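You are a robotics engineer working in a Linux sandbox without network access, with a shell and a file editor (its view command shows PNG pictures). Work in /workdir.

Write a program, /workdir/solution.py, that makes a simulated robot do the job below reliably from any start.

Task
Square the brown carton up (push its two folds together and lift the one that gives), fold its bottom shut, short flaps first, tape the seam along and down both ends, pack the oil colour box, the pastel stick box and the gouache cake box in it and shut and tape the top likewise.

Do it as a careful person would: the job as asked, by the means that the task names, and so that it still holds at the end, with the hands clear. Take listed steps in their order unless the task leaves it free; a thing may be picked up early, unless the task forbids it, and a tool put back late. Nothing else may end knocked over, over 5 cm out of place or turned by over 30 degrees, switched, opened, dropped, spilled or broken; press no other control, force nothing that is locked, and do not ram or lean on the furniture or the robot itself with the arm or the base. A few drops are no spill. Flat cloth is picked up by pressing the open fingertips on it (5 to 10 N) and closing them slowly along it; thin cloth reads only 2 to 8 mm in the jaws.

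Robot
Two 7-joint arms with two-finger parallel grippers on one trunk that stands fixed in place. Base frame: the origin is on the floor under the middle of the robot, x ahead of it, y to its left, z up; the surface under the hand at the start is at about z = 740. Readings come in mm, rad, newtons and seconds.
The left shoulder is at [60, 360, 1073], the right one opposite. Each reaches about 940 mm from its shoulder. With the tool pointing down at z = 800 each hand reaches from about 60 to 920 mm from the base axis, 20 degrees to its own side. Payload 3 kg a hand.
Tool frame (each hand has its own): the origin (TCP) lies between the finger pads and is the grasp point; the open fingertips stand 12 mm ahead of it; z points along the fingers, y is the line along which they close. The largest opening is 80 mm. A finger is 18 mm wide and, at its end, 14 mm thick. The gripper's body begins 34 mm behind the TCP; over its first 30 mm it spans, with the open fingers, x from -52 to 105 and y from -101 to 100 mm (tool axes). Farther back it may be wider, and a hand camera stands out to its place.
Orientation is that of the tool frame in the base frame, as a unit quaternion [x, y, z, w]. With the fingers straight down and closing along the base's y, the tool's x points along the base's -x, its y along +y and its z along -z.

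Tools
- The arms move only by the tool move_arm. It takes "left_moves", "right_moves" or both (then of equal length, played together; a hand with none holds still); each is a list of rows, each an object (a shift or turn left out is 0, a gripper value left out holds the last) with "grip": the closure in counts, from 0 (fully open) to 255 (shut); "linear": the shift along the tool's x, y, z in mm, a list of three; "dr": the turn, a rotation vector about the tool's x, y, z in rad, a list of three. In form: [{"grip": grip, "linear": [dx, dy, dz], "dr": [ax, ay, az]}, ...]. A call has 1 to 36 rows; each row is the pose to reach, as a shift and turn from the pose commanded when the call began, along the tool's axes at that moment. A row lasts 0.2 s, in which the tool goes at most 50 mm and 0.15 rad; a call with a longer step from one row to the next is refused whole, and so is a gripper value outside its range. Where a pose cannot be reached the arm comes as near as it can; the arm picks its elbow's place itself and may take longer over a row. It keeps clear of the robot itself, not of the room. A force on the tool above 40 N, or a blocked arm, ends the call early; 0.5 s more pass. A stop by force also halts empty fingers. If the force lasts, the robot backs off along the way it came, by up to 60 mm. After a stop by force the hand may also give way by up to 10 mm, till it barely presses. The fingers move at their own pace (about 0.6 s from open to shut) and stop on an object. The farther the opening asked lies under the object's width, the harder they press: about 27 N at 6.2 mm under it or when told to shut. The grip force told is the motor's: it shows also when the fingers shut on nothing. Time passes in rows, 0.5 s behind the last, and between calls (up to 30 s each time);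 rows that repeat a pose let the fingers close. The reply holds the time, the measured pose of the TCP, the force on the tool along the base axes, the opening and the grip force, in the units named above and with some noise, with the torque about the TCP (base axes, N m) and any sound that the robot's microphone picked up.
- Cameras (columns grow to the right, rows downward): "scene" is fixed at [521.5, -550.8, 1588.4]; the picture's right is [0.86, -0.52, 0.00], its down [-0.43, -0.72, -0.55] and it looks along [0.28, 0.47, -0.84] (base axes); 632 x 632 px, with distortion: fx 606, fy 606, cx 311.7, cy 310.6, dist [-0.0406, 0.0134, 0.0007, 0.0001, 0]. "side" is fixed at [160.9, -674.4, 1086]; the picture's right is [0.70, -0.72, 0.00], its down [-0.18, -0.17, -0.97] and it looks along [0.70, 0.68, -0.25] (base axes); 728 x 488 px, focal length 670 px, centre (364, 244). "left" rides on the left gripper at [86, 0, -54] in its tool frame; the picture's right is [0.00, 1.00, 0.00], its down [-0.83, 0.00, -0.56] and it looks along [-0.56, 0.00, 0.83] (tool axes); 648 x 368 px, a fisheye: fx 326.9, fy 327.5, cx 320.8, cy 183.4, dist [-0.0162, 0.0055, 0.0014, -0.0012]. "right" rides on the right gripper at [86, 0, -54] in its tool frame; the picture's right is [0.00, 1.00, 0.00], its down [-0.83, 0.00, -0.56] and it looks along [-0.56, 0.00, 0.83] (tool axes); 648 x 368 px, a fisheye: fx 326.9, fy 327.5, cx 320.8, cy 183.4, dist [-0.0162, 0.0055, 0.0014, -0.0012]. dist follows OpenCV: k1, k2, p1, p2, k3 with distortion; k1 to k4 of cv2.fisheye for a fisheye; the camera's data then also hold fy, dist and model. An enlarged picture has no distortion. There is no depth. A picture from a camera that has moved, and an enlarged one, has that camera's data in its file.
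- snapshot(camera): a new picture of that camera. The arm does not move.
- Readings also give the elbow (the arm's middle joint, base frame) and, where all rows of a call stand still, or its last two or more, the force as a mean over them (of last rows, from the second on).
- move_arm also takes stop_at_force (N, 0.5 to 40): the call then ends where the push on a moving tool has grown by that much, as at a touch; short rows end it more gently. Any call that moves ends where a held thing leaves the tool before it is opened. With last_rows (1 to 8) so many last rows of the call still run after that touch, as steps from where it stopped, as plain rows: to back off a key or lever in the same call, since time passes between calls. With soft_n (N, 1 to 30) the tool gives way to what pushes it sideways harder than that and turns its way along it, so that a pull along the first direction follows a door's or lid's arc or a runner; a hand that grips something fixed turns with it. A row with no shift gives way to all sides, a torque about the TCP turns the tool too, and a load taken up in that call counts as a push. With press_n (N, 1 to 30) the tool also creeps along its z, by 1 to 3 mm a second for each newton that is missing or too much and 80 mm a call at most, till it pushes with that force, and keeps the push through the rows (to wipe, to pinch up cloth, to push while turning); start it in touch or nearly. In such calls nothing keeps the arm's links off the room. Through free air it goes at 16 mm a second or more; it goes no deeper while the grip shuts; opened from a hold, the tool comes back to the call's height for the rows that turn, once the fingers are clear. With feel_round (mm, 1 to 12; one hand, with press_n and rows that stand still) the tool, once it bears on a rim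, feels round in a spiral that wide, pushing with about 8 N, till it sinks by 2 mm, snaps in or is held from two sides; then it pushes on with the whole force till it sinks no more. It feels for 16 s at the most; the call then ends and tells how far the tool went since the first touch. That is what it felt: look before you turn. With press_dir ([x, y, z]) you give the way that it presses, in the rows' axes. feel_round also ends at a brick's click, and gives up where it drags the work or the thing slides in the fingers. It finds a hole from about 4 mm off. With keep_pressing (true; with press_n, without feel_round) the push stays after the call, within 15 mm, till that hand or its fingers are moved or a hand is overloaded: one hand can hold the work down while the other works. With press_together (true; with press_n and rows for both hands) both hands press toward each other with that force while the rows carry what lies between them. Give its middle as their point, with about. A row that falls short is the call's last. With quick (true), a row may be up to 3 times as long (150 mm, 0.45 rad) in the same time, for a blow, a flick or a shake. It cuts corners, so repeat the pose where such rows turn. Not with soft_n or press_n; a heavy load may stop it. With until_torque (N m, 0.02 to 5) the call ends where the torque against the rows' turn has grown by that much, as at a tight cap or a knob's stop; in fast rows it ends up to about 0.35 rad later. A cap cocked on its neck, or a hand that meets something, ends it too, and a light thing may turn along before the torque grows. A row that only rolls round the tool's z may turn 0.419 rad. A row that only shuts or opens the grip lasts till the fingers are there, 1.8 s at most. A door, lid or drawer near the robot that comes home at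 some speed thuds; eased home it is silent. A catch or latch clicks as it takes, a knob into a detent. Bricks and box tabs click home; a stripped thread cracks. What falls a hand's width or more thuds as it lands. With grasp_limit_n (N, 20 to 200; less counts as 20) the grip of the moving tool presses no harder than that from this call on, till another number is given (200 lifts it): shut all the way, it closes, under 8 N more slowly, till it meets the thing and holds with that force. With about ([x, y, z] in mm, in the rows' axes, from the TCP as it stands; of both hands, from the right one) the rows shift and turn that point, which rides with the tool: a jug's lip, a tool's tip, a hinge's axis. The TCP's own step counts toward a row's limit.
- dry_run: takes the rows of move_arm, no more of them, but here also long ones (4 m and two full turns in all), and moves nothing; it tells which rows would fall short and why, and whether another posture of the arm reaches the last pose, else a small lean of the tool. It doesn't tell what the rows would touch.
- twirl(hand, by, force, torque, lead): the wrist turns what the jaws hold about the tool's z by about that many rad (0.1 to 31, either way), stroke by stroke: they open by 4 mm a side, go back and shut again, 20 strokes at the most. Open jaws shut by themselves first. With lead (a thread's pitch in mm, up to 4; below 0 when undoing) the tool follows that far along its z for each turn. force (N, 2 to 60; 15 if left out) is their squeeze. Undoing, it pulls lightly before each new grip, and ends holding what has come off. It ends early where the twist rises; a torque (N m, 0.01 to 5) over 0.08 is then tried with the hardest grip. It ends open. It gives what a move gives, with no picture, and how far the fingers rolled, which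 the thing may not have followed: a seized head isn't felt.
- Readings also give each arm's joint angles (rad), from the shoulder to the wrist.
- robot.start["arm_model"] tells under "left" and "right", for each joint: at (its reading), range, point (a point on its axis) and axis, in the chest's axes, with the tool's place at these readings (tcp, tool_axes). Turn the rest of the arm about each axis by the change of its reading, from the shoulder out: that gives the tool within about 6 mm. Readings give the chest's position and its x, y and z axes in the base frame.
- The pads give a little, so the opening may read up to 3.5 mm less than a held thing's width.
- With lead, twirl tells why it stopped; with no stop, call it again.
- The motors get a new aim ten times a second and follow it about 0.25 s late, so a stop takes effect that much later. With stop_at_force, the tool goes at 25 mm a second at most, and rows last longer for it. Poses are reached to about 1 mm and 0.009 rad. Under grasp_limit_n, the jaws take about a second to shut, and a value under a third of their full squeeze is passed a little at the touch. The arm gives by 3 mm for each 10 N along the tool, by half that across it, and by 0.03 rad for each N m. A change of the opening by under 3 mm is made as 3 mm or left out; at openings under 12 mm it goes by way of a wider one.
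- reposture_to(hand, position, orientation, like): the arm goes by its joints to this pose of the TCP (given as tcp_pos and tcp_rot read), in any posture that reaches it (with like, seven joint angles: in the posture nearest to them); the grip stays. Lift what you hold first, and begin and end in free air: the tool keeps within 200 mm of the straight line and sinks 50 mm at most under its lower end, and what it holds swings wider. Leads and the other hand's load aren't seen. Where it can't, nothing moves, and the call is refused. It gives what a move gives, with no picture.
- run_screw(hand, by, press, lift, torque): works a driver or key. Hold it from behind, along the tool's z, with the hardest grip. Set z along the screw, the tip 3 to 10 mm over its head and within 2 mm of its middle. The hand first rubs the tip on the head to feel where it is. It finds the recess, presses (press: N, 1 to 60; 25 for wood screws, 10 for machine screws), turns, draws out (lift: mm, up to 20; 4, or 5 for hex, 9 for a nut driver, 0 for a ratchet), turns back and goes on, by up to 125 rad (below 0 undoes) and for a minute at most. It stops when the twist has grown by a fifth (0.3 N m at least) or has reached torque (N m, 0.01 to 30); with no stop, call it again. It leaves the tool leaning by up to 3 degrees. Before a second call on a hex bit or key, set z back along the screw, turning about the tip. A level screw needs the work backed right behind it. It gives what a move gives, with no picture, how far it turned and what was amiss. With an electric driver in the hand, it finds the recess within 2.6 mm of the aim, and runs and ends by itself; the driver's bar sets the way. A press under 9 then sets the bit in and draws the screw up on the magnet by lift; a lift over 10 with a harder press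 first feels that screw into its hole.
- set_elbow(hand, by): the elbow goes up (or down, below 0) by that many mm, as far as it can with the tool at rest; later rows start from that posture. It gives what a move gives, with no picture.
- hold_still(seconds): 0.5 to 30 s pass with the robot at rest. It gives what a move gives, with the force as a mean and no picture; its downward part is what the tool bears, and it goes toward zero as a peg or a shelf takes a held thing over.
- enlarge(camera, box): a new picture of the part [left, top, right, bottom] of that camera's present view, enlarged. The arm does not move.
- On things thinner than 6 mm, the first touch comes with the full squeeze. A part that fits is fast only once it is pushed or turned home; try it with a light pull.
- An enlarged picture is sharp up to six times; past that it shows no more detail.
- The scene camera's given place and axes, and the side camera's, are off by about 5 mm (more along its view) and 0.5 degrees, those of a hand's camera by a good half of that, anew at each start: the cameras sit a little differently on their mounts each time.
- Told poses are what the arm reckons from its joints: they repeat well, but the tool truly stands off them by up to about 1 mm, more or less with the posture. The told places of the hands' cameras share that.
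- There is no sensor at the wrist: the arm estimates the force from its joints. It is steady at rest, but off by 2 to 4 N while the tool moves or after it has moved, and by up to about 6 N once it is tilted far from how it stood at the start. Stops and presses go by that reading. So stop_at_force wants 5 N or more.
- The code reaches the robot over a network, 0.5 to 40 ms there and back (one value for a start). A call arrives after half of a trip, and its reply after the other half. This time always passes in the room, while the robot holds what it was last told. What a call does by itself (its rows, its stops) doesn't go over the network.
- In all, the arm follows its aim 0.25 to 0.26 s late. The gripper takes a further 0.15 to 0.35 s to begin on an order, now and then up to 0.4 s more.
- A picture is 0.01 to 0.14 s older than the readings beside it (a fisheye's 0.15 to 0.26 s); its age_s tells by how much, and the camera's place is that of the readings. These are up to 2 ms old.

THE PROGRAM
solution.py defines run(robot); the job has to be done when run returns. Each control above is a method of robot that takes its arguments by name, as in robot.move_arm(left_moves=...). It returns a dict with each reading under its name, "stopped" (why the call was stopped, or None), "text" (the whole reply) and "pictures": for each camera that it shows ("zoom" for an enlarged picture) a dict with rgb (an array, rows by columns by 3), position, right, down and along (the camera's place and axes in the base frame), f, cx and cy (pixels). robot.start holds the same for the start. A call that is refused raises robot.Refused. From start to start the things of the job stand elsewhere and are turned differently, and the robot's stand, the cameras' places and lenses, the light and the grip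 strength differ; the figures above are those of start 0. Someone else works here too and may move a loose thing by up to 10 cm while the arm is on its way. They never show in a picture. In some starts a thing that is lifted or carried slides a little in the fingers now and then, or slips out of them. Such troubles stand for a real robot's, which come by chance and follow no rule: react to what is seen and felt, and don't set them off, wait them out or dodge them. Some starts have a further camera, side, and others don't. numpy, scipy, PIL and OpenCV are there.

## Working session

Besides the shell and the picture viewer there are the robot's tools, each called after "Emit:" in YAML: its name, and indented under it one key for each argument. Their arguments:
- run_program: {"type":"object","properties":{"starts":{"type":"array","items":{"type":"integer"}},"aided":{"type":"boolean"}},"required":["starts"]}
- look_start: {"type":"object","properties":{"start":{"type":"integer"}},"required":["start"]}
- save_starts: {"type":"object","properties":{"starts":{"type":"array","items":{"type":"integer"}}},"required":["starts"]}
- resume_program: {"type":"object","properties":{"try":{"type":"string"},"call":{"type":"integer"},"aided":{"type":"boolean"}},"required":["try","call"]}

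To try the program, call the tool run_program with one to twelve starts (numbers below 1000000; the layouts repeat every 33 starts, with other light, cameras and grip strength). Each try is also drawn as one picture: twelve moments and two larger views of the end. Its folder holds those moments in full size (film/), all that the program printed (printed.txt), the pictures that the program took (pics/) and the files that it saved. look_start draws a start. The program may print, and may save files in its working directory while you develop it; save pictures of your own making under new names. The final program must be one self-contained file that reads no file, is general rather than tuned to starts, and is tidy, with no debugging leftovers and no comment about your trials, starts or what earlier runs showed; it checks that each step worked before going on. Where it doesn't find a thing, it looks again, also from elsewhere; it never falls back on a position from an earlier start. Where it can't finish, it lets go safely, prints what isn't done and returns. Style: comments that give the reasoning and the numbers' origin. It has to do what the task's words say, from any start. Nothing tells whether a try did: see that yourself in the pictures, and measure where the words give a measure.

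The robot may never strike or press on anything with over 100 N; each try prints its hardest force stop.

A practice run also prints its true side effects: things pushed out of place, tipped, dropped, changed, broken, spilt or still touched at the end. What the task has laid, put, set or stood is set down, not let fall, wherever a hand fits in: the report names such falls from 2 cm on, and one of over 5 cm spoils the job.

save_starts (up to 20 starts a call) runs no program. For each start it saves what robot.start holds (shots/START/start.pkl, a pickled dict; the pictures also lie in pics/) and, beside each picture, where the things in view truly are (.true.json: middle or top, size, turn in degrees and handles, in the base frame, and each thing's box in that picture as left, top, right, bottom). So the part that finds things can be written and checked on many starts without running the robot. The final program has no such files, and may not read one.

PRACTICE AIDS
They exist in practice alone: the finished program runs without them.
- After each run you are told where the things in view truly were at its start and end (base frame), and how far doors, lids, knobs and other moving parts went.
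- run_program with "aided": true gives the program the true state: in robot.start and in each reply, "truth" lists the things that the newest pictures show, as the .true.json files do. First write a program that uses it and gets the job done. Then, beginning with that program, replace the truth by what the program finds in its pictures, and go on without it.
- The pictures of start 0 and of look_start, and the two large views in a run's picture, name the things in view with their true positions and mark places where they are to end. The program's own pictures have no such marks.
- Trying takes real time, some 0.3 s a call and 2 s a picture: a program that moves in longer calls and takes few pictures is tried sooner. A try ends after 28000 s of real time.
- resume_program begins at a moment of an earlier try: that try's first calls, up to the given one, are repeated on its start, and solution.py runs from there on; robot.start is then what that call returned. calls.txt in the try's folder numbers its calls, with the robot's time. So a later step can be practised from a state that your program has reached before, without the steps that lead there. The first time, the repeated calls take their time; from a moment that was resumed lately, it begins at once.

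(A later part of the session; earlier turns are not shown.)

```bash
cd /workdir; cat src/a_base.py
```

```text
"""Erect a flat carton, tape its bottom, pack three paint boxes, tape its top.

Lengths are in mm, angles in degrees, forces in N; poses are (position, rotation matrix) in the base frame.
"""
from contextlib import suppress
from dataclasses import dataclass, field

import cv2
import numpy as np
from scipy.optimize import least_squares
from scipy.spatial.transform import Rotation

# ---------------------------------------------------------------- the things and the robot

TABLE = 740.0                      # height of the bench, from the task's description

# The carton. Creases lie in the middle of the card, so they are a card's thickness wider than the inside.
CARD = 3.6
LENGTH, WIDTH = 220.0, 150.0       # walls from crease to crease
END, SIDE = 111.6, 76.6            # from the middle to the hinges of the short and of the long flaps
FLAP = 75.0
WALL = 96.0                        # height of the long walls
SHORT_DROP = 4.0                   # the short flaps are hinged a card's thickness lower, to lie under the long ones
RIM_UPRIGHT = TABLE + CARD / 2 + WALL        # long flaps' hinges, with the carton on its shut bottom
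RIM_INVERTED = TABLE + FLAP + 1.0 + WALL     # and with it standing on its open top flaps

# The boxes, lowest of the pile first: length, width, height.
BOXES = {'oil colour box': (125.0, 52.0, 30.0), 'pastel stick box': (95.0, 50.0, 26.0),
         'gouache cake box': (110.0, 44.0, 22.0)}

# The tape gun in its own axes: origin in the middle of its outline, x to the nose, z across its flat sides.
GUN_LEVEL = TABLE + 29.0                     # its middle plane when it lies on its side
GUN_GRIP = np.array([-54.0, -17.5, 0.0])     # on the handle, as near to the roll as the fingers fit
GUN_ROLLER = np.array([140.5, -51.0, 0.0])
ROLLER_RADIUS = 12.0

TIP = 12.5                         # fingertips ahead of the TCP
FINGER = 9.0                       # half a finger's width
OUTWARD = {'left': 1, 'right': -1}
SHOULDER = {'left': np.array([60.0, 360.0, 1073.0]), 'right': np.array([60.0, -360.0, 1073.0])}
HANDS = ('left', 'right')
DOWN = np.diag([-1.0, 1.0, -1.0])  # fingers down, closing along y, camera on the robot's side
UP = np.array([0.0, 0.0, 1.0])


class Trouble(Exception):
    """A step did not go as planned."""


class Slipped(Trouble):
    """What the fingers held has left them."""


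class OutOfReach(Trouble):
    """An arm came to the end of a joint's range."""


# ---------------------------------------------------------------- geometry

def vec(*values):
    return np.array(values, float)


def unit(v):
    return np.asarray(v, float) / np.linalg.norm(v)


def cos_sin(angle):
    return np.cos(np.radians(angle)), np.sin(np.radians(angle))


def rot(axis, angle):
    return Rotation.from_euler(axis, angle, degrees=True).as_matrix()


def wrap(angle, around=0.0, period=360.0):
    return (angle - around + period / 2) % period - period / 2 + around


def bearing(v):
    return np.degrees(np.arctan2(v[1], v[0]))


def pointing_down(yaw, lean=0.0):
    """Fingers down, turned by yaw; a positive lean raises the camera's side, a negative one lowers it."""
    return rot('z', yaw) @ rot('y', lean) @ DOWN


def in_reach(hand, position, rotation):
    """Whether the wrist's centre, 210 behind the TCP and 88 toward the arm, stays 10 short of the stretched arm."""
    wrist = position - 210 * rotation[:, 2] - SHOULDER[hand]
    along = wrist @ rotation[:, 2]
    return np.hypot(along, np.sqrt(wrist @ wrist - along ** 2) - 88) < 705


@dataclass
class Place:
    """A point and a turn about the vertical: the axes in which a step's moves are laid out."""
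    origin: np.ndarray
    yaw: float

    @property
    def turn(self):
        return rot('z', self.yaw)

    def at(self, x, y, z=0.0):
        return self.origin + self.turn @ vec(x, y, z)

    def pose(self, position, rotation):
        return self.at(*position), self.turn @ rotation

    def local(self, points):
        return (points - self.origin) @ self.turn


@dataclass
class Standing(Place):
    """The carton on end: origin in the middle of its upper rim, x along the seam and away from the robot."""
    skew: float = 0.0                                                # by how much it is out of square
    flaps: np.ndarray = field(default_factory=lambda: np.zeros(4))   # near, far, right, left; 0 upright, 90 shut


# ---------------------------------------------------------------- the arms

def counts(opening):
    return int(round(255 * (1 - np.clip(opening, 0, 80) / 80)))


class Arms:
    """Moves the hands along poses given in the base frame, and keeps the last readings."""

    def __init__(self, robot):
        self.robot = robot
        self.last = robot.start
        self.aim = {hand: self.pose(hand) for hand in HANDS}     # rows count from the pose last commanded
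        self.holding = dict.fromkeys(HANDS, False)
        self.heard = ''

    def pose(self, hand):
        return (np.array(self.last[hand + '_tcp_pos'], float),
                Rotation.from_quat(self.last[hand + '_tcp_rot']).as_matrix())

    def force(self, hand):
        return np.array(self.last[hand + '_contact_force'], float)

    def opening(self, hand):
        return self.last[hand + '_opening']

    def _call(self, method, **arguments):
        self.last = getattr(self.robot, method)(**arguments)
        self.heard += ' '.join(line for line in self.last['text'].split('\n') if line.startswith('heard'))

    def _steps(self, ways, step, turn):
        """Cuts the hands' ways into rows, so that both reach each of their way points together."""
        here = {hand: self.aim[hand] for hand in ways}
        steps = []
        for points in zip(*ways.values()):
            legs = {}
            for hand, (position, rotation) in zip(ways, points):
                p, r = here[hand]
                here[hand] = (p if position is None else position, r if rotation is None else rotation)
                legs[hand] = (p, here[hand][0] - p, r, Rotation.from_matrix(here[hand][1] @ r.T).as_rotvec())
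            n = max(max(np.linalg.norm(shift) / step, np.degrees(np.linalg.norm(spin)) / turn)
                    for _, shift, _, spin in legs.values())
            n = max(1, int(np.ceil(n)))
            steps += [{hand: (p + shift * i / n, Rotation.from_rotvec(spin * i / n).as_matrix() @ r)
                       for hand, (p, shift, r, spin) in legs.items()} for i in range(1, n + 1)]
        return steps

    def _row(self, hand, pose, opening):
        p, r = self.aim[hand]
        row = {'linear': (r.T @ (pose[0] - p)).tolist(), 'dr': Rotation.from_matrix(r.T @ pose[1]).as_rotvec().tolist()}
        return row if opening is None else {**row, 'grip': counts(opening)}

    def move(self, ways, step=45.0, turn=8.0, opening=None, until_force=None):
        """Plays {hand: [(position, rotation), ...]}, at most step mm and turn degrees a row; None keeps what is.

        With until_force it tells whether a touch ended the move; any other stop raises Trouble.
        """
        steps = self._steps(ways, step, turn)
        options = {} if until_force is None else {'stop_at_force': until_force}
        restarts = 0
        while steps:
            batch = steps[:36]
            rows = {hand + '_moves': [self._row(hand, s[hand], opening) for s in batch] for hand in ways}
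            self._call('move_arm', **rows, **options)
            stopped = self.last['stopped'] or ''
            if not stopped and 'out of reach' not in self.last['text']:
                self.aim.update(batch[-1])
                steps = steps[36:]
                continue
            self.aim.update({hand: self.pose(hand) for hand in ways})
            if 'left the tool' in stopped:
                if any(self.holding.values()) or restarts > 3:
                    raise Slipped(stopped)
                # Shut fingers that push card count as holding it, and stop when it parts from them: just go on.
                restarts += 1
                gaps = [sum(np.linalg.norm(s[hand][0] - self.aim[hand][0]) for hand in ways) for s in batch]
                rest = steps[int(np.argmin(gaps)):]
                steps = self._steps({hand: [s[hand] for s in rest] for hand in ways}, step, turn)
            elif stopped and until_force is not None:
                return True
            else:
                raise Trouble(stopped) if stopped else OutOfReach('a pose was out of reach')
        return False

    def go(self, hand, *way, **options):
        return self.move({hand: way}, **options)

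    def both(self, pose, *stations, **options):
        """Moves both hands through pose(hand, *station) for each station."""
        return self.move({hand: [pose(hand, *station) for station in stations] for hand in HANDS}, **options)

    def shift(self, hand, by, **options):
        return self.go(hand, (self.aim[hand][0] + by, None), **options)

    def trim(self, *hands):
        """In free air, takes the readings for the aim, so that the arm's small lag is not carried into fine work."""
        self.aim.update({hand: self.pose(hand) for hand in hands})

    def grip(self, hand, opening, limit=200):
        """A limit on the force stays, and slows the fingers, until it is lifted by 200."""
        self._call('move_arm', **{hand + '_moves': [{'grip': counts(opening)}]}, grasp_limit_n=limit)

    def rest(self, seconds=0.5):
        self._call('hold_still', seconds=seconds)

    def yaw(self, hand):
        """The yaw of a hand that points down, counted on past 180 as its last joint has it."""
        position, rotation = self.aim[hand]
        by_joint = OUTWARD[hand] * np.degrees(self.last[hand + '_joint angles'][6]) + bearing(position - SHOULDER[hand])
        return wrap(bearing(rotation[:, 1]) - 90, by_joint)

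    def swing(self, hand, position, yaw, lean=0.0):
        """The way to a downward pose that turns the hand the way round that its last joint allows."""
        p0, r0 = self.aim[hand]
        yaw0, lean0 = self.yaw(hand), np.degrees(np.arcsin(r0[2, 0]))
        yaw = wrap(yaw, bearing(position - SHOULDER[hand]) - 45 * OUTWARD[hand])     # the joint runs from -209 to 119
        return [(p0 + (position - p0) * k, pointing_down(yaw0 + (yaw - yaw0) * k, lean0 + (lean - lean0) * k))
                for k in (1 / 3, 2 / 3, 1)]

    def travel(self, hand, position, yaw, lean=0.0, **options):
        self.travel_together({hand: (position, yaw, lean)}, **options)

    def travel_together(self, goals, **options):
        """Through free air to {hand: (position, yaw, lean)}; an arm that has wound itself up starts afresh."""
        try:
            self.move({hand: self.swing(hand, *goal) for hand, goal in goals.items()}, **options)
        except OutOfReach:
            self.park(*goals)
            self.move({hand: self.swing(hand, *goal) for hand, goal in goals.items()}, **options)

    def park(self, *hands):
        """Up and aside, and into the plain elbow-up posture, from which every step's poses are well in range."""
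        for hand in hands:
            side = OUTWARD[hand]
            home, yaw = vec(500, side * 380, 1100), -side * 45
            p = self.aim[hand][0]
            # What is left undone here by a joint at its end, the change of posture makes up for.
            with suppress(OutOfReach):
                self.go(hand, (vec(p[0], p[1], max(p[2], 1000)), None))
            with suppress(OutOfReach):
                self.go(hand, *self.swing(hand, home, yaw), opening=None if self.holding[hand] else 80)
            if np.linalg.norm(self.aim[hand][0] - home) > 1 or abs(self.last[hand + '_joint angles'][2]) > 0.4:
                self._call('reposture_to', hand=hand, position=home.tolist(),
                           orientation=Rotation.from_matrix(pointing_down(yaw)).as_quat().tolist(),
                           like=[0.0, -0.2, 0.0, 2.2, 0.0, 1.1, -np.pi / 4])
                self.trim(hand)
```

```bash
cd /workdir; cat src/c_steps.py
```

```text
# ---------------------------------------------------------------- room on the bench

def outline(place, length, width, spacing=8.0):
    """Points all over a rectangle."""
    x, y = np.meshgrid(*(np.linspace(-s / 2, s / 2, int(s / spacing) + 2) for s in (length, width)))
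    return place.origin + np.column_stack([x.ravel(), y.ravel(), 0 * x.ravel()]) @ place.turn.T


def clearance(points, rectangles):
    """The least distance, seen from above, from the points to any (place, length, width)."""
    gaps = [np.linalg.norm(np.maximum(np.abs(place.local(points)[:, :2]) - vec(length, width) / 2, 0), axis=1).min()
            for place, length, width in rectangles]
    return min(gaps, default=1e3)


FLAT_SIZE = (2 * FLAP + WALL + 1.0, LENGTH + WIDTH)
PACK_LEAN = 22.0       # at this lean the hand, 166 across camera and motor, passes between the spread flaps
PACK_OFFSET = 9.0      # and this far toward its camera from the carton's middle it has equal room on both sides
SHELF = 250.0          # boxes wait left of this y, clear of the flat carton and of the hands that turn it over


class Job:
    """The steps of the task. Each looks before it acts and checks what it did."""

    def __init__(self, robot):
        self.arms = Arms(robot)
        self.eyes = Eyes(robot, self.arms)
        self.edge = self.flat = self.gun = self.spot = self.carton = None
        self.boxes = {}

    def survey(self):
        self.edge, self.flat, self.gun, self.boxes = self.eyes.survey()
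        # The carton is to stand near the front edge, away from the instruction card, but not so near the robot that
        # the gun's arm is cramped; a little turned, which brings its far end nearer the right shoulder.
        self.spot = Place(vec(max(self.edge + 126, 625), -75, 0), -6.0)

    # ------------------------------------------------------------ boxes

    def obstacles(self, but):
        things = [(place, *BOXES[name][:2]) for name, place in self.boxes.items() if name != but]
        return things + ([(self.flat, *FLAT_SIZE)] if self.flat else [])

    def box_grasp(self, name, lean, offsets):
        """The left hand's grasp across a box with most room for the fingers: (position, yaw, room), or None."""
        box, (_, width, _) = self.boxes[name], BOXES[name]
        best = None
        for yaw in (box.yaw, box.yaw + 180):
            joint = wrap(yaw - bearing(box.origin - SHOULDER['left']), -45)
            for offset in offsets:
                hand = Place(Place(box.origin, yaw).at(-offset, 0, -3), yaw)     # pads on the upper 15 mm of the box
                if not -198 < joint < 108 or not all(
                        in_reach('left', hand.at(0, 0, z), pointing_down(yaw, lean)) for z in (0, 100)):
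                    continue
                fingers = np.vstack([outline(Place(hand.at(0, s * (width / 2 + 19), 0), yaw), 22, 20) for s in (-1, 1)])
                room = clearance(fingers, self.obstacles(name))
                score = min(room, 8) - 0.1 * abs(offset) - 0.005 * abs(joint + 90)
                if best is None or score > best[0]:
                    best = (score, hand.origin, yaw, room)
        return best and best[1:]

    def any_grasp(self, name):
        for lean in (0.0, PACK_LEAN):
            grasp = self.box_grasp(name, lean, (0, 12, -12, 24, -24))
            if grasp and grasp[2] > 2:
                return lean, (0, 12, -12, 24, -24)
        return None

    def pick(self, name, lean, offsets):
        """Lifts a box with the left hand. Tells how the hand's yaw and place relate to the box; None if it failed."""
        arms, (_, width, _) = self.arms, BOXES[name]
        for _ in range(4):
            grasp = self.box_grasp(name, lean, offsets)
            if not grasp:
                return None
            position, yaw, _ = grasp
            arms.travel('left', position + 100 * UP, yaw, lean, opening=width + 20)
            expected, self.boxes[name] = self.boxes[name], self.eyes.box(name, self.boxes[name])
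            if np.linalg.norm(self.boxes[name].origin - expected.origin) < 15:
                break
        grasp = self.box_grasp(name, lean, offsets)
        if not grasp or grasp[2] < 1:
            return None
        position, yaw, _ = grasp
        arms.trim('left')
        arms.travel('left', position + 32 * UP, yaw, lean)
        if not arms.go('left', (position, None), step=10, until_force=10):
            arms.grip('left', 0, limit=20)           # the gentlest grip there is
            if width - 5.5 < arms.opening('left') < width + 2:
                arms.holding['left'] = True
                try:
                    arms.go('left', (position + 50 * UP, None), step=15)
                    return Place(self.boxes[name].origin, yaw).local(position)
                except Slipped:
                    arms.holding['left'] = False
            arms.grip('left', width + 20)
        arms.go('left', (position + 100 * UP, None))
        self.boxes[name] = self.eyes.box(name, self.boxes[name])
        return None

    def release(self, name, position):
        """Lowers the held box the last bit, gently in case it sits lower in the fingers than thought, and lets go."""
        self.arms.go('left', (position, None), step=5, until_force=7)
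        self.arms.holding['left'] = False
        self.arms.grip('left', BOXES[name][1] + 14)

    def shelf_place(self, name):
        """The nearest place on the left that leaves room round the box for the open fingers."""
        length, width, height = BOXES[name]
        places = [Place(vec(x, y, TABLE + height), 0.0) for y in np.arange(SHELF + 5, SHELF + 300, 15)
                  for x in np.arange(self.edge + 85, 795, 20)]
        return next(p for p in places if clearance(outline(p, length - 20, width + 60), self.obstacles(name)) > 22)

    def is_shelved(self, name):
        box = self.boxes[name]
        grasp = self.box_grasp(name, PACK_LEAN, (PACK_OFFSET,))
        return outline(box, *BOXES[name][:2])[:, 1].min() > SHELF - 35 and grasp and grasp[2] > 5

    def shelve(self, name, lean, offsets):
        held = self.pick(name, lean, offsets)
        if held is None:
            return
        target = self.shelf_place(name)
        yaw = 180.0 if lean or wrap(self.arms.yaw('left') + 90, 45) < 0 else 0.0
        position = Place(target.origin, yaw).at(*held)
        try:
            self.arms.travel('left', position + 50 * UP, yaw, lean)
            self.arms.go('left', (position + 12 * UP, None), step=20)
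            self.release(name, position)
            self.boxes[name] = target
        except Slipped:
            self.arms.holding['left'] = False
            self.boxes[name] = Place(self.arms.pose('left')[0] * vec(1, 1, 0) + target.origin[2] * UP, 0.0)
        self.arms.go('left', (self.arms.aim['left'][0] * vec(1, 1, 0) + 870 * UP, None), opening=80)
        self.boxes[name] = self.eyes.box(name, self.boxes[name])

    def draw_nearer(self, name):
        """Slides a box that cannot be grasped toward the left shoulder, or out of a jam, under a leaning fingertip."""
        arms, box, lean = self.arms, self.boxes[name], 40.0

        def pose(hand, point, heading):
            rotation = pointing_down(heading + 180, lean)
            return point - TIP * rotation[:, 2] + FINGER * rotation[:, 0], rotation

        def plan():
            others, options = self.obstacles(name), []
            for hand in HANDS:
                heading = bearing(box.origin - SHOULDER[hand])
                if not in_reach(hand, *pose(hand, box.origin, heading)):
                    continue
                start_gap = min(clearance(outline(box, *BOXES[name][:2]), others), 6)
                for direction in range(0, 360, 15):
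                    for distance in range(15, 200, 15):
                        end = Place(Place(box.origin, direction).at(distance, 0), box.yaw)
                        points = outline(end, *BOXES[name][:2])
                        gap = clearance(points, others)
                        if (gap < max(start_gap, 1) or not in_reach(hand, *pose(hand, end.origin, heading))
                                or points[:, 0].min() < self.edge + 15 or end.origin[0] > box.origin[0] + 5):
                            break
                        far = np.linalg.norm((end.origin - SHOULDER['left'])[:2])
                        options.append((max(far, 745) - 2 * min(gap, 45) + 0.05 * distance + 20 * (hand == 'right'),
                                        hand, heading, end))
            if not options:
                raise Trouble(f'the {name} can be neither grasped nor slid')
            return min(options, key=lambda option: option[0])[1:]

        hand, heading, _ = plan()
        arms.park('left' if hand == 'right' else 'right')
        above = Place(box.origin, heading).at(-70, 0, 110)
        arms.travel(hand, above, heading + 180, 20, opening=80)
        box = self.boxes[name] = self.eyes.box(name, box, hand)
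        planned, heading, end = plan()
        if planned == hand:
            arms.travel(hand, pose(hand, box.origin + 25 * UP, heading)[0], heading + 180, lean, opening=2)
            arms.trim(hand)
            # 3.5 mm give about 8 N: the fingers' friction is twice the bench's, so the box follows.
            arms.go(hand, pose(hand, box.origin - 3.5 * UP, heading), step=8)
            arms.go(hand, pose(hand, end.origin - 3.5 * UP, heading), step=15)
            arms.go(hand, pose(hand, end.origin + 30 * UP, heading), step=20)
            arms.travel(hand, Place(end.origin, heading).at(-70, 0, 110), heading + 180, 20, opening=80)
            self.boxes[name] = self.eyes.box(name, end, hand)
        if hand == 'right':
            arms.park('right')

    def clear_bench(self):
        """Puts the boxes aside: the carton needs their room, and some lie too far off to be taken as packing needs."""
        for _ in range(14):
            waiting = sorted((name for name in self.boxes if not self.is_shelved(name)),
                             key=lambda name: np.linalg.norm(self.boxes[name].origin - SHOULDER['left']))
            if not waiting:
                return self.arms.park('left')
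            ready = [name for name in waiting if self.any_grasp(name)]
            if ready:
                self.shelve(ready[0], *self.any_grasp(ready[0]))
            else:
                self.draw_nearer(waiting[0])
        raise Trouble('the boxes could not be put aside')

    # ------------------------------------------------------------ from flat to standing

    def lay_out_flat(self):
        """Slides the flat carton under the right hand's fingertips to where each hand has one fold before it."""
        arms = self.arms
        target = Place(vec(max(self.edge + 115, 660), -12, TABLE), 0.0)
        for _ in range(5):
            self.flat = flat = self.eyes.flat(self.flat)
            turn = wrap(target.yaw - flat.yaw)
            if np.linalg.norm(flat.origin - target.origin) < 18 and abs(turn) < 4:
                return
            yaw = 20 - turn / 2
            arms.travel('right', flat.at(0, 0, 60), yaw, opening=80)
            arms.trim('right')
            press = (3 * CARD + TIP - 4.5) * UP       # 4.5 mm into its top layer are about 13 N
            arms.go('right', (flat.origin + press, None), step=12)
            # Its corners swing 222 out, so a large turn is made near the front edge, away from the instruction card.
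            pivot = target.origin if abs(turn) < 25 else vec(self.edge + 125, target.origin[1], TABLE)
            arms.go('right', (pivot + press, None), (None, pointing_down(yaw + turn / 2)),
                    (None, pointing_down(yaw + turn)), (target.origin + press, None), step=20, turn=5)
            arms.shift('right', 60 * UP)
            self.flat = target
        raise Trouble('the flat carton could not be slid into place')

    def square_up(self, squeeze):
        """Pushes the folds together, lifts the one that gives, and opens the sleeve past square.

        A crease springs back to about half of its largest bend, so the sleeve is opened far past 90. For that it
        rests on its lower middle crease as a diamond; its two lower walls rise by `left` and `right` degrees.
        """
        arms = self.arms
        crease = Place(self.flat.at(0, (WIDTH - LENGTH) / 2, 3.5), self.flat.yaw)

        def finger(hand, left, right, press, above=0.0):
            folds = {'left': LENGTH * vec(0, *cos_sin(left)), 'right': WIDTH * vec(0, *cos_sin(180 - right))}
            inward = unit(folds['right'] - folds['left']) * OUTWARD[hand]
            # Past 40 degrees the hand leans out, or its body would meet the upper wall that rises beside it.
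            lean = max(0, (right if hand == 'left' else left) - 40)
            rotation = pointing_down(-90 * OUTWARD[hand], -lean)
            on_side = rotation @ vec(FINGER + 3, 0, -9.5 if hand == 'left' else -6)    # the fold bulges by 3
            return crease.pose(folds[hand] + on_side + press * inward + above * UP, rotation)

        def level(angle, press):
            cos, sin = cos_sin(angle)
            left = np.degrees(np.arctan2(WIDTH * sin, LENGTH + WIDTH * cos))
            return left, angle - left, press

        for hand in HANDS:       # both fingers of a hand stand within the 88 mm that the walls are high
            arms.travel(hand, finger(hand, 0, 1, -14, 70)[0], crease.yaw - 90 * OUTWARD[hand], opening=37)
        arms.trim(*HANDS)
        arms.both(finger, (0, 1, -14, 20))
        arms.both(finger, (0, 1, -14), step=8)
        arms.both(finger, (0, 1, squeeze), step=5)
        arms.both(finger, (2.5, 1, squeeze), (5, 2, squeeze), step=4)
        arms.both(finger, (8, 6, 14), level(40, 6), step=10)
        opened = (arms.force('left') - arms.force('right')) @ crease.turn[:, 1] / 2 < 14
        if opened:
            arms.both(finger, level(60, 4), level(90, 3), level(105, 2), level(120, 2), level(131, 2), step=10)
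            # Ease it down on its long wall while its spring still holds it between the fingers.
            arms.both(finger, (36, 80, 2), (28, 72, 2), (19, 67, 2), (10, 64, 2), step=10, turn=4)
            arms.both(finger, (9, 64, -12), (9, 64, -35, 10), (9, 64, -45, 50), step=10)
        else:
            arms.both(finger, (3, 2, 3), (0, 1, -14), (0, 1, -14, 70), step=10)
        arms.park(*HANDS)
        return opened and Place(crease.at(0, LENGTH / 2, -3.5), crease.yaw)

    def stand_up(self, sleeve, angle):
        """Takes the lying sleeve by its upper bottom flap and stands it bottom up, with the seam away from the robot."""
        arms = self.arms
        cos, sin = cos_sin(angle)
        level = rot('y', -90) @ pointing_down(90)           # pointing away from the robot, closing up and down
        depth = 26.0
        grasp = vec(-WALL / 2 - FLAP + depth, -WIDTH * cos, WIDTH * sin + 5)
        arms.travel('right', sleeve.at(-110, -120, 260), 90, opening=50)
        arms.go('right', sleeve.pose(grasp + vec(-65, -100, 70), rot('y', -45) @ pointing_down(90)),
< truncated lines 275-348 >
...hand)
        arms.go(hand, on_face(begin, 10))
        arms.go(hand, *(on_face(a) for a in (*np.linspace(begin, 90, 5), 128)), step=8)
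        arms.go(hand, on_face(90), on_face(70, 3), on_face(55, 10), on_face(55, 90), step=25)
        flaps = carton.flaps.copy()
        flaps[index] = 60
        self.look(flaps)

    def centre(self):
        """Takes the long flaps between both open hands, which sets them upright, and slides the carton to its spot."""
        arms, carton = self.arms, self.carton
        spot = Place(self.spot.origin + carton.origin[2] * UP, self.spot.yaw)

        def pusher(hand, place, out, height=60.0):
            rotation = pointing_down(-90 * OUTWARD[hand], -25)
            corner = vec(0, OUTWARD[hand] * (SIDE + CARD / 2 + out), height)
            return place.pose(corner - TIP * rotation[:, 2] + FINGER * rotation[:, 0], rotation)

        clear = 22 - 65 * np.sin(np.radians(min(carton.flaps[2:].min(), 0)))
        arms.travel_together({hand: (pusher(hand, carton, clear, 130)[0], carton.yaw - 90 * OUTWARD[hand], -25)
                              for hand in HANDS}, opening=80)
        arms.trim(*HANDS)
        arms.both(pusher, (carton, clear))
        # The flaps come to bear on the short flaps' edges: about 2 degrees in if those stand, 6 if they are creased.
        squeeze = -11.0 if carton.flaps[:2].min() > 45 else -8.0
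        arms.both(pusher, (carton, 0), (carton, squeeze), step=6)
        arms.both(pusher, (spot, squeeze), step=12, turn=2)
        arms.both(pusher, (spot, 15), step=8)
        arms.both(pusher, (spot, 40, 130))
        self.carton = Standing(spot.origin, spot.yaw, carton.skew, carton.flaps)
        self.look([*carton.flaps[:2], 0, 0])

    @staticmethod
    def long_edge(hand, angle, press):
        """The middle of a long flap's free edge as the flap swings in, or a point `press` mm into it."""
        cos, sin = cos_sin(angle)
        reach = FLAP + 1 - press
        return vec(0, OUTWARD[hand] * (SIDE - reach * sin + CARD / 2 * cos), reach * cos + CARD / 2 * sin)

    def fold_long_flaps(self):
        """Folds the long flaps over the short ones, and leaves the left hand pressing on the near end of the seam.

        They jam on the short flaps' edges unless those lie flat, so the left hand holds both of those down at first.
        Their creases take 0.45 N m, so they too are led by their edges, under about 12 N.
        """
        arms, carton = self.arms, self.carton
        slanted = pointing_down(90, -42)

        def right(angle, press):
            point = self.long_edge('right', angle, press) + vec(70, 0, 0)
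            return carton.pose(point - TIP * slanted[:, 2] + np.interp(angle, (40, 90), (-2, 7)) * slanted[:, 0], slanted)

        # The left hand leans 30 toward the robot, out of the gun's way.
        leaning = pointing_down(0, -30)

        def left(angle, press):
            point = self.long_edge('left', angle, press) + vec(-92, -3, 0)
            return carton.pose(point - TIP * leaning[:, 2] - FINGER * leaning[:, 0], leaning)

        def arc(begin, end):
            angles = np.linspace(begin, end, int((end - begin) / 8) + 2)
            return [(a, np.interp(a, (24, 60), (4.5, 0))) for a in angles]

        between = (FLAP * cos_sin(carton.flaps[0])[1] - FLAP * cos_sin(carton.flaps[1])[1]) / 2
        self.make_way('left')
        arms.travel('left', carton.at(between, 33, 120), carton.yaw - 90, opening=80)
        arms.trim('left')
        arms.go('left', (carton.at(between, 33, 62), None))
        arms.go('left', (carton.at(between, 33, 35), None), (carton.at(0, 33, 9), None), step=12)
        arms.travel('right', right(carton.flaps[2], -60)[0], carton.yaw + 90, -42, opening=2)
        arms.trim('right')
        arms.go('right', right(carton.flaps[2], -10))
        arms.go('right', *(right(*a) for a in arc(carton.flaps[2], 40)), step=6)
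        arms.go('left', (carton.at(0, 36, 60), None), (carton.at(-20, 40, 110), None),
                carton.pose(vec(-60, 120, 150), pointing_down(-45)))
        arms.go('right', *(right(*a) for a in arc(40, 88)), step=8)
        arms.go('left', left(carton.flaps[3], -50), opening=2)
        arms.trim('left')
        arms.go('left', left(carton.flaps[3], -10))
        arms.go('left', *(left(*a) for a in arc(carton.flaps[3], 72)), step=7)
        # By now the left fingertips reach over the seam. The right ones, which are in the flap's way, can leave.
        arms.go('right', *(right(a, 0) for a in (78, 68)), step=8)
        arms.shift('right', -120 * arms.aim['right'][1][:, 2])
        arms.go('left', *(left(*a) for a in arc(72, 90)), step=7)
        arms.shift('left', -6 * UP)
        self.look([90, 90, 90, 90], ['right'])

    # ------------------------------------------------------------ taping

    def take_gun(self):
        arms = self.arms
        for _ in range(5):
            arms.travel('right', self.gun.at(*GUN_GRIP) + 190 * UP, self.gun.yaw, opening=60)
            expected, self.gun = self.gun, self.eyes.gun(self.gun)
            if np.linalg.norm(self.gun.origin - expected.origin) > 25:
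                continue
            grasp = self.gun.at(*GUN_GRIP)
            arms.travel('right', grasp + 45 * UP, self.gun.yaw)
            arms.trim('right')
            if not arms.go('right', (grasp, pointing_down(self.gun.yaw)), step=10, until_force=20):
                arms.grip('right', 0)       # the roller is 200 from the fingers: they need all their force
                if 18 < arms.opening('right') < 26:
                    arms.holding['right'] = True
                    try:
                        arms.go('right', (grasp + 110 * UP, None), step=25)
                        return
                    except Slipped:
                        arms.holding['right'] = False
                arms.grip('right', 60)
            arms.go('right', (grasp + 110 * UP, None))
        raise Trouble('the tape gun could not be picked up')

    def return_gun(self):
        arms, grasp = self.arms, self.gun.at(*GUN_GRIP)
        arms.go('right', (vec(520, -330, 1040), rot('x', 45) @ DOWN), (grasp + 130 * UP, pointing_down(self.gun.yaw)),
                (grasp + 22 * UP, None))
        arms.go('right', (grasp, None), step=5, until_force=8)
        arms.holding['right'] = False
        arms.grip('right', 60)
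        arms.shift('right', 150 * UP)

    def tape(self):
        """Draws the gun up the far wall, along the seam and down the near wall, and tips it onto its blade.

        The tape takes hold from about 5 N on, so the roller is given twice that. It is lifted round the two edges,
        on which it would jam; the tape spans those few millimetres by itself.
        """
        arms, carton = self.arms, self.carton
        wall, top, tail = END + CARD / 2, CARD / 2, 60.0
        lever = GUN_ROLLER - GUN_GRIP

        def gun_at(x, z, pitch, y=-3.0):
            turn = rot('y', pitch) @ rot('x', 90)
            return carton.pose(vec(x, y, z) - turn @ lever, turn @ DOWN)

        def give(pitch, load):
            """The arm gives 0.3 mm/N, and through the gun's long lever 1.16 mm/N more across that lever."""
            across = vec(*cos_sin(pitch + 9.8)[::-1])
            return 0.3 * load + 1.16 * across * (across @ load)

        def rolling(x, z, normal, pitch, push=10.0, drag=3.0):
            """The roller pressed on the point (x, z), whose normal stands `normal` degrees up from +x."""
            cos, sin = cos_sin(normal)
            load = push * vec(cos, sin) + drag * vec(sin, -cos)
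            return gun_at(*(vec(x, z) + ROLLER_RADIUS * vec(cos, sin) - give(pitch, load)), pitch)

        def bear_on(x, z, normal, pitch):
            """Presses until the push is felt to be right, in case the gun sits in the fingers otherwise than thought."""
            nonlocal lever
            cos, sin = cos_sin(normal)
            for _ in range(4):
                arms.go('right', rolling(x, z, normal, pitch, drag=0), step=5)
                missing = 10 - (arms.force('right') - unloaded) @ carton.turn @ vec(cos, 0, sin)
                if abs(missing) < 2.5:
                    return
                deeper = np.clip(0.8 * missing * give(pitch, vec(cos, sin)) @ vec(cos, sin), -6, 8)
                lever = lever + deeper * vec(cos, 0, sin) @ rot('y', pitch) @ rot('x', 90)

        def pin(x, y, z, lean):
            rotation = pointing_down(-90, -lean)
            return carton.pose(vec(x, y, z) - TIP * rotation[:, 2] - FINGER * rotation[:, 0], rotation)

        arms.go('right', gun_at(160, 60, 30, -250), gun_at(150, 40, 85, -100), gun_at(145, 20, 85), step=35, turn=7)
        arms.go('right', gun_at(140, 3 - tail, 85), step=25)
        unloaded = arms.force('right')
        bear_on(wall, 3 - tail, 0, 85)
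        arms.go('right', rolling(wall, -5, 0, 85), gun_at(wall + 5, 4, 85), gun_at(wall + 9, 17, 85),
                gun_at(wall - 8, 19, 85), step=6)
        bear_on(wall - 8, top, 90, 85)
        arms.go('right', rolling(-20, top, 90, 85), step=8)
        # The tape holds the flaps now. The left hand clears the seam and pins the carton down beside it.
        arms.shift('left', vec(-10, 0, 30))
        arms.go('left', carton.pose(vec(-110, 130, 90), rot('x', -25) @ pointing_down(-45)), pin(0, 110, 60, 45),
                pin(0, 56, 12, 45))
        arms.go('left', pin(0, 56, -3, 45), step=6)
        # Laid flatter, the gun reaches down the near wall with its handle clear of the carton.
        arms.go('right', *(rolling(-20 - 8 * i, top, 90, 85 - 5 * i) for i in range(1, 11)), step=25)
        # From the middle, with both fingertips and about 18 N, the left hand can hold the carton against the roller.
        arms.go('left', pin(0, 56, 20, 45), pin(45, 0, 15, 8), opening=80)
        arms.go('left', pin(45, 0, -7, 8), step=6)
        arms.go('right', rolling(-wall, top, 90, 35), gun_at(-wall - 28, 10, 35), gun_at(-wall - 24, -9, 35), step=6)
        bear_on(-wall, -9, 180, 35)
        arms.go('right', rolling(-wall, -tail, 180, 35, 12), step=6)
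        arms.heard = ''
        for pitch in (44, 48, 52, 56, 60):
            arms.go('right', rolling(-wall, -tail, 180, pitch, 8, 0), step=8, turn=2.3)
            if 'snap' in arms.heard:
                break
        arms.go('right', gun_at(-150, -tail, 42), step=15)
        arms.go('left', pin(45, 0, 30, 8), pin(0, 200, 120, 8))
        arms.go('right', gun_at(-150, 40, 52), step=25)

    def shut_and_tape(self):
        for hand in ('right', 'left'):
            self.crease_short_flap(hand)
        self.centre()
        self.fold_long_flaps()
        self.take_gun()
        self.tape()
        self.arms.park('left')
        self.return_gun()
        self.look()

    # ------------------------------------------------------------ turning over and packing

    def turn_over(self):
        """Squeezes the long walls between both open hands and rolls the carton end over end."""
        arms, carton = self.arms, self.carton
        before = 849.0
        after = RIM_INVERTED + CARD / 2 + TABLE - before

        def palm(hand, place, height, roll, slope, out):
            side = OUTWARD[hand]
            # Camera below at first, above in the end; the wrist slopes up either way, to keep the arm off the bench.
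            rotation = rot('y', roll) @ pointing_down(-90 * side, -90) @ rot('y', slope if roll < 90 else -slope)
            point = vec(0, side * (SIDE + CARD / 2 + out + FINGER * cos_sin(slope)[1]), height - place.origin[2])
            return place.pose(point - TIP * rotation[:, 2], rotation)

        arms.travel_together({hand: (carton.at(0, OUTWARD[hand] * 190, 60), carton.yaw - 90 * OUTWARD[hand], -45)
                              for hand in HANDS}, opening=80)
        arms.both(palm, (carton, before + 40, 0, 20, 60), (carton, before, 0, 10, 15))
        arms.trim(*HANDS)
        squeeze = -4.0                 # about 10 N from each side, ten times the carton's weight
        arms.both(palm, (carton, before, 0, 10, squeeze), step=4)
        # Its corners swing 156 from the fingers' line.
        arms.both(palm, (carton, 915, 0, 0, squeeze), step=15, turn=4)
        arms.both(palm, (carton, 915, 90, 0, squeeze), (carton, 915, 180, 0, squeeze), turn=6)
        arms.both(palm, (self.spot, 860, 180, 10, squeeze), step=15, turn=3)
        arms.both(palm, (self.spot, after + 10, 180, 10, squeeze), step=15)
        arms.both(palm, (self.spot, after - 3, 180, 10, squeeze), step=4)
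        arms.both(palm, (self.spot, after, 180, 10, 25), step=8)
        arms.both(palm, (self.spot, 960, 180, 10, 90), (self.spot, 1020, 91, 0, 110), (self.spot, 1020, 0, 50, 110))
        self.carton = Standing(self.spot.origin + RIM_UPRIGHT * UP, self.spot.yaw)
        self.look()

    def spread_long_flaps(self):
        """Bends both long flaps out to 52 at once, so that they stay out at over 20 and let a hand in."""
        arms, carton = self.arms, self.carton

        def spreader(hand, y, z):
            rotation = pointing_down(-90 * OUTWARD[hand], -10)
            return carton.pose(vec(0, OUTWARD[hand] * y, z) - TIP * rotation[:, 2] - FINGER * rotation[:, 0], rotation)

        arms.travel_together({hand: (spreader(hand, 64, 110)[0], carton.yaw - 90 * OUTWARD[hand], -10)
                              for hand in HANDS}, opening=80)
        arms.both(spreader, (64, 55), step=20)
        arms.both(spreader, (75, 55), (100, 48), (122, 33), step=8)
        arms.both(spreader, (100, 48), (75, 60), (75, 110), (150, 170))
        self.look([0, 0, -23, -23])

    def pack(self):
        """Piles the boxes across the carton's middle: there the hand fits in, and the short flaps swing past them."""
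        arms = self.arms
        floor = TABLE + CARD
        for name, (_, _, height) in BOXES.items():
            arms.park('right')
            arms.travel('left', vec(650, 250, 1000), -110, PACK_LEAN)
            held = None
            for _ in range(4):
                held = self.pick(name, PACK_LEAN, (PACK_OFFSET,))
                if held is not None:
                    break
            if held is None:
                raise Trouble(f'the {name} could not be picked up')
            carton = self.carton
            # The hand cannot go below 779 without touching the walls: the lowest box is let go 8 mm short.
            position = carton.at(0, PACK_OFFSET) * vec(1, 1, 0) + max(779, floor + height + held[2]) * UP
            arms.shift('left', (975 - arms.aim['left'][0][2]) * UP)
            arms.travel('left', position * vec(1, 1, 0) + 975 * UP, carton.yaw - 90, PACK_LEAN)
            arms.trim('left')
            arms.go('left', (position + 15 * UP, pointing_down(carton.yaw - 90, PACK_LEAN)), step=15)
            self.release(name, position)
            arms.go('left', (position * vec(1, 1, 0) + 980 * UP, None), step=25)
            del self.boxes[name]
            floor += height
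            self.look()
        self.centre()
```

```bash
cd /workdir; cat src/b_truth.py src/z_dev.py src/y_run.py; cat dev/m dev/env.py dev/ob.py; cat tmp/g.py
```

```text
class Eyes:
    def __init__(self, robot, arms):
        self.robot, self.arms, self.n = robot, arms, 0

    def shoot(self, kind, hands, guess=None):
        T, P = {}, []
        for h in hands:
            r = self.robot.snapshot(camera=h); T.update(things(r)); P.append({**r['pictures'][h], 'tool': self.arms.pose(h), 'hand': h})
        self.n += 1
        os.makedirs('obs', exist_ok=True)
        pickle.dump(dict(kind=kind, pics=P, truth=T, guess=plain(guess), t=self.arms.last['t']), open(f'obs/{self.n:03d}_{kind}.pkl', 'wb'))
        return T

    def as_box(self, t):
        return Place(vec(*t['centre'][:2], t['foot_top_z'][1]), t['yaw'])

    def as_flat(self, T):
        c = T['brown carton']; yaw = c['yaw'] + 90
        return Place(Place(vec(*c['centre'][:2], TABLE), yaw).at(0, -75), yaw)

    def survey(self):
        arms = self.arms; T = {}
        for h in HANDS:
            arms.shift(h, (1120 - arms.aim[h][0][2]) * UP)
        for x, y, z, yaw in ((520, 170, 1100, 55), (470, 320, 1180, 0), (640, 170, 1080, -90)):
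            arms.move({h: arms.swing(h, vec(x, -90 + OUTWARD[h] * y, z), OUTWARD[h] * yaw) for h in HANDS}, opening=80)
            T.update(self.shoot('survey', HANDS))
        g = T['red tape gun']; s = int(os.getcwd().split('start')[-1]) % 33
        edge = EDGES[s]
        arms.park(*HANDS)
        return edge, self.as_flat(T), Place(vec(*g['centre']), g['yaw']), {n: self.as_box(T[n]) for n in BOXES}

    def box(self, name, guess, hand='left'):
        T = self.shoot('box', [hand], guess)
        if name not in T:
            self.arms.park(hand); T = self.shoot('box', HANDS, guess)
        return self.as_box(T[name])

    def gun(self, guess):
        g = self.shoot('gun', ['right'], guess)['red tape gun']
        return Place(vec(*g['centre']), g['yaw'])

    def hover(self, place, z, hands=HANDS):
        self.arms.travel_together({h: (place.at(-50, OUTWARD[h] * 140) * vec(1, 1, 0) + z * UP, place.yaw - 90 * OUTWARD[h], 0) for h in hands}, opening=80)

    def flat(self, guess):
        self.arms.travel('right', guess.origin + vec(-130, 0, 330), 0, opening=80)
        return self.as_flat(self.shoot('flat', ['right'], guess))

    def lying(self, guess):
        self.hover(Place(guess.at(0, 30), guess.yaw), 1120)
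        T = self.shoot('lying', HANDS, guess); c = T['brown carton']
        return Place(vec(*c['centre'][:2], TABLE), c['yaw'] + 90), T['brown carton right wall']['now']

    def standing(self, guess, hands=HANDS):
        self.hover(guess, guess.origin[2] + 255, hands)
        T = self.shoot('standing', hands, guess)
        if sum('carton' in n for n in T) < 9: T.update(things(self.robot.snapshot(camera='side')))
        P = lambda n: vec(*T['brown carton' + n]['centre'])
        if 'brown carton back wall' not in T or 'brown carton' not in T: T.update(things(self.robot.snapshot(camera='scene')))
        f, k = P(''), P(' back wall'); c = (f + k) / 2; es = (f - k) * np.sign((f - k)[1])
        if 'brown carton right wall' in T and 'brown carton left wall' in T:
            ex = P(' right wall') - P(' left wall')
        else: ex = rot('z', T['brown carton']['yaw'])[:, 0]
        yaw = wrap(bearing(ex), 0, 180); end = 'bottom' if c[2] > 830 else 'top'
        out = Standing(vec(c[0], c[1], RIM_INVERTED if end == 'bottom' else RIM_UPRIGHT), yaw, wrap(bearing(es) - 90 - yaw), guess.flaps.copy())
        for w in ('right', 'left', 'back', 'front'):
            t = T.get(f'brown carton {w} {end} flap')
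            if t:
                p = out.local(vec(*t['pivot'])); out.flaps[int(p[0] > 0) if w in ('right', 'left') else 2 + int(p[1] > 0)] = t['now']
        note(f"standing", out.origin, f'yaw {out.yaw:.1f} skew {out.skew:.1f}', out.flaps)
        return out

    def taped(self, c):
        for x, yaw in ((-140, 0), (125, 180)):
            self.arms.travel('right', c.at(x, 0, 110), c.yaw + yaw, opening=80); self.shoot('tape', ['right'], c)


# ================= dev only
import json, os, pickle, sys, traceback
np.set_printoptions(precision=1, suppress=True, linewidth=200)
def things(r):
    t = r.get('truth') or []
    return {x['name']: x for x in (t if isinstance(t, list) else t['things'])}
def brief(T):
    c = T.get('brown carton', {}); g = lambda n: T.get('brown carton ' + n, {}).get('now', np.nan)
    return (f"C{np.array(c.get('centre', [0]), int)} y{c.get('yaw')} t{c.get('tilt')} phi{g('right wall'):.0f} b " + ' '.join(f"{g(w + ' bottom flap'):.0f}" for w in ('right', 'left', 'back', 'front'))
            + ' t ' + ' '.join(f"{g(w + ' top flap'):.0f}" for w in ('right', 'left', 'back', 'front')))
_call0 = Arms._call
def _call(self, method, **a):
    _call0(self, method, **a)
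    f = sys._getframe(1)
    while f.f_back and not isinstance(f.f_locals.get('self'), (Job, Eyes)): f = f.f_back
    hs = [h for h in HANDS if h + '_moves' in a or a.get('hand') == h] or HANDS
    extra = [l[:140] for l in self.last['text'].split('\n') if not l.startswith(('t:', 'left_', 'left j', 'right_', 'right j', 'chest', 'stops so'))]
    qs = lambda h: min(min(q - lo, hi - q) for q, lo, hi in zip(np.degrees(self.last[h + '_joint angles']), (-166, -101, -166, 4, -166, -35, -211), (166, 101, 166, 176, 166, 181, 121)))
    with open('log.txt', 'a') as o:
        print(f"{self.last['t']:.1f} {f.f_code.co_name}:{f.f_lineno}", *[f"{h[0].upper()}{self.pose(h)[0]}F{self.force(h)}o{self.opening(h):.0f}m{qs(h):.0f}" for h in hs], brief(things(self.last)) if 'truth' in self.last else '', *extra, *[np.degrees(self.last[h + '_joint angles']).astype(int) for h in hs if qs(h) < 15], file=o)
Arms._call = _call
def keep(job, stage):
    st = {k: v for k, v in job.__dict__.items() if k not in ('arms', 'eyes')}
    st = dict(stage=stage, t=job.arms.last['t'], job=plain(st), aim=dict(job.arms.aim), holding=dict(job.arms.holding), eyes=plain(getattr(job.eyes, 'state', lambda: {})()),
              pos=[job.arms.pose(h)[0] for h in HANDS])
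    with open('/workdir/tmp/states.pkl', 'ab') as o: pickle.dump(st, o)
    note(f"== {stage} at t={st['t']:.1f}")
def plain(x):
    if isinstance(x, Place): return ('@', type(x).__name__, dict(x.__dict__))
    if isinstance(x, dict): return {k: plain(v) for k, v in x.items()}
    return x
def unplain(x):
    if isinstance(x, tuple) and len(x) == 3 and isinstance(x[0], str) and x[0] == '@': return globals()[x[1]](**x[2])
    if isinstance(x, dict): return {k: unplain(v) for k, v in x.items()}
    return x
def restore(job):
    if job.arms.last['t'] < 1: return None
    best = None
    with open('/workdir/tmp/states.pkl', 'rb') as f:
        while True:
            try: st = pickle.load(f)
            except EOFError: break
            d = abs(st['t'] - job.arms.last['t']) * .3 + sum(np.linalg.norm(p - job.arms.pose(h)[0]) for p, h in zip(st['pos'], HANDS))
            if best is None or d <= best[0] + .05: best = (d, st)
    st = best[1]; print('restored', st['stage'], 'mismatch', round(best[0], 1))
    job.__dict__.update(unplain(st['job'])); job.arms.aim = st['aim']; job.arms.holding = st['holding']; job.eyes.__dict__.update(unplain(st['eyes']))
    return st['stage']
EDGES=[550,450,450,450,500,450,550,450,500,550,500,500,450,500,550,450,500,500,450,550,450,500,500,500,550,500,550,450,500,450,550,500,450]
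def note(*a):
    with open('log.txt', 'a') as o: print('  #', *a, file=o)

STOP = None
def run(robot):
    job = Job(robot); arms = job.arms
    def square():
        job.sleeve = job.square_up(19)
        if not job.sleeve: print('second squeeze'); job.lay_out_flat(); job.sleeve = job.square_up(22.5)
        job.flat = None
    def stand():
        s, a = job.eyes.lying(job.sleeve); print('lying', s, a, 'expected', job.sleeve); arms.park(*HANDS)
        job.carton = job.stand_up(s, a); job.look()
    def shorts():
        for h in ('right', 'left'): job.crease_short_flap(h)
    def back():
        arms.park('left'); job.return_gun(); job.look(); arms.park('left'); job.eyes.taped(job.carton); arms.park('right')
    close = [('shorts', shorts), ('centre', job.centre), ('longs', job.fold_long_flaps), ('gun', job.take_gun), ('tape', job.tape), ('back', back)]
    stages = [('survey', job.survey), ('clear', job.clear_bench), ('lay', job.lay_out_flat), ('square', square), ('stand', stand)] + close + \
             [('flip', job.turn_over), ('spread', job.spread_long_flaps), ('pack', job.pack)] + [(n + '2', f) for n, f in close]
    names = [n for n, _ in stages]; done = restore(job)
    if done in ('centre', 'shorts', 'stand', 'square'): arms.grip('left', 80)
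    try:
        for n, f in stages[names.index(done) + 1 if done else 0:]:
            f(); keep(job, n)
            if n == STOP: break
    except Exception:
        print(traceback.format_exc(limit=-3)[-700:])
#!/bin/bash
# m [stop stage] [experiment file] : aided build
cd /workdir/src; cat a_base.py b_truth.py c_steps.py z_dev.py y_run.py ${2:+../$2} | sed "s/^STOP = None/STOP = '${1:-}'/" > ../solution.py; python3 -m py_compile ../solution.py
import pickle,json,glob,sys
for f in ['lib0','kin','cam']: exec(open(f'/workdir/dev/{f}.py').read())
def start(s): return pickle.load(open(f'/workdir/shots/{s}/start.pkl','rb'))
import pickle,sys,glob,numpy as np
from PIL import Image, ImageDraw
# ob.py cols width run:idx[:hand] ...
cols,w=int(sys.argv[1]),int(sys.argv[2]); ims=[]
for a in sys.argv[3:]:
    p=a.split(':'); f=glob.glob(f'/workdir/runs/{p[0]}*/obs/{int(p[1]):03d}_*')[0]; o=pickle.load(open(f,'rb'))
    for q in o['pics']:
        if len(p)>2 and q['hand'][0]!=p[2]: continue
        i=Image.fromarray(q['rgb']); i=i.resize((w,i.height*w//i.width),Image.LANCZOS); ImageDraw.Draw(i).text((3,3),a+' '+q['hand'],fill=(255,255,0)); ims.append(i)
h=ims[0].height; W=Image.new('RGB',(cols*w,h*((len(ims)+cols-1)//cols)))
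for k,i in enumerate(ims): W.paste(i,(k%cols*w,k//cols*h))
W.save('/workdir/tmp/a.png')
exec(open('/workdir/dev/env.py').read())
np.set_printoptions(precision=4,suppress=True,linewidth=200)
L=lambda f: pickle.load(open(glob.glob('/workdir/runs/'+f+'*')[0],'rb'))
o=L('063_start18/obs/021'); print(o['pics'][0]['position'],o['pics'][0]['right'],o['pics'][0]['tool'][1][0])
for n,t in o['truth'].items(): print(n,t['centre'],t['size'],t.get('foot_top_z'),t.get('pivot'))
out=[]
def tile(o,n,z,w,h,res=.4):
    t=o['truth'][n]; R=Rz(t['yaw']); im=ortho(o['pics'][0],[*t['centre'][:2],z],R[:,0],-R[:,1],w,h,res); return grid(im,w,h,res,10)
r=[]
for f,n,z in (('063_start18/obs/029','oil colour box',770),('063_start18/obs/031','pastel stick box',766),('063_start18/obs/033','gouache cake box',762)): r.append(tile(L(f),n,z,160,80,.32))
o=L('063_start18/obs/023'); print(o['truth']['red tape gun'])
a=np.hstack(r); b=np.hstack([tile(o,'red tape gun',z,337.5,157.5,.45) for z in (785,795)])
Image.fromarray(np.vstack([a,b[:,:a.shape[1]]])).save('tmp/a.png')
```

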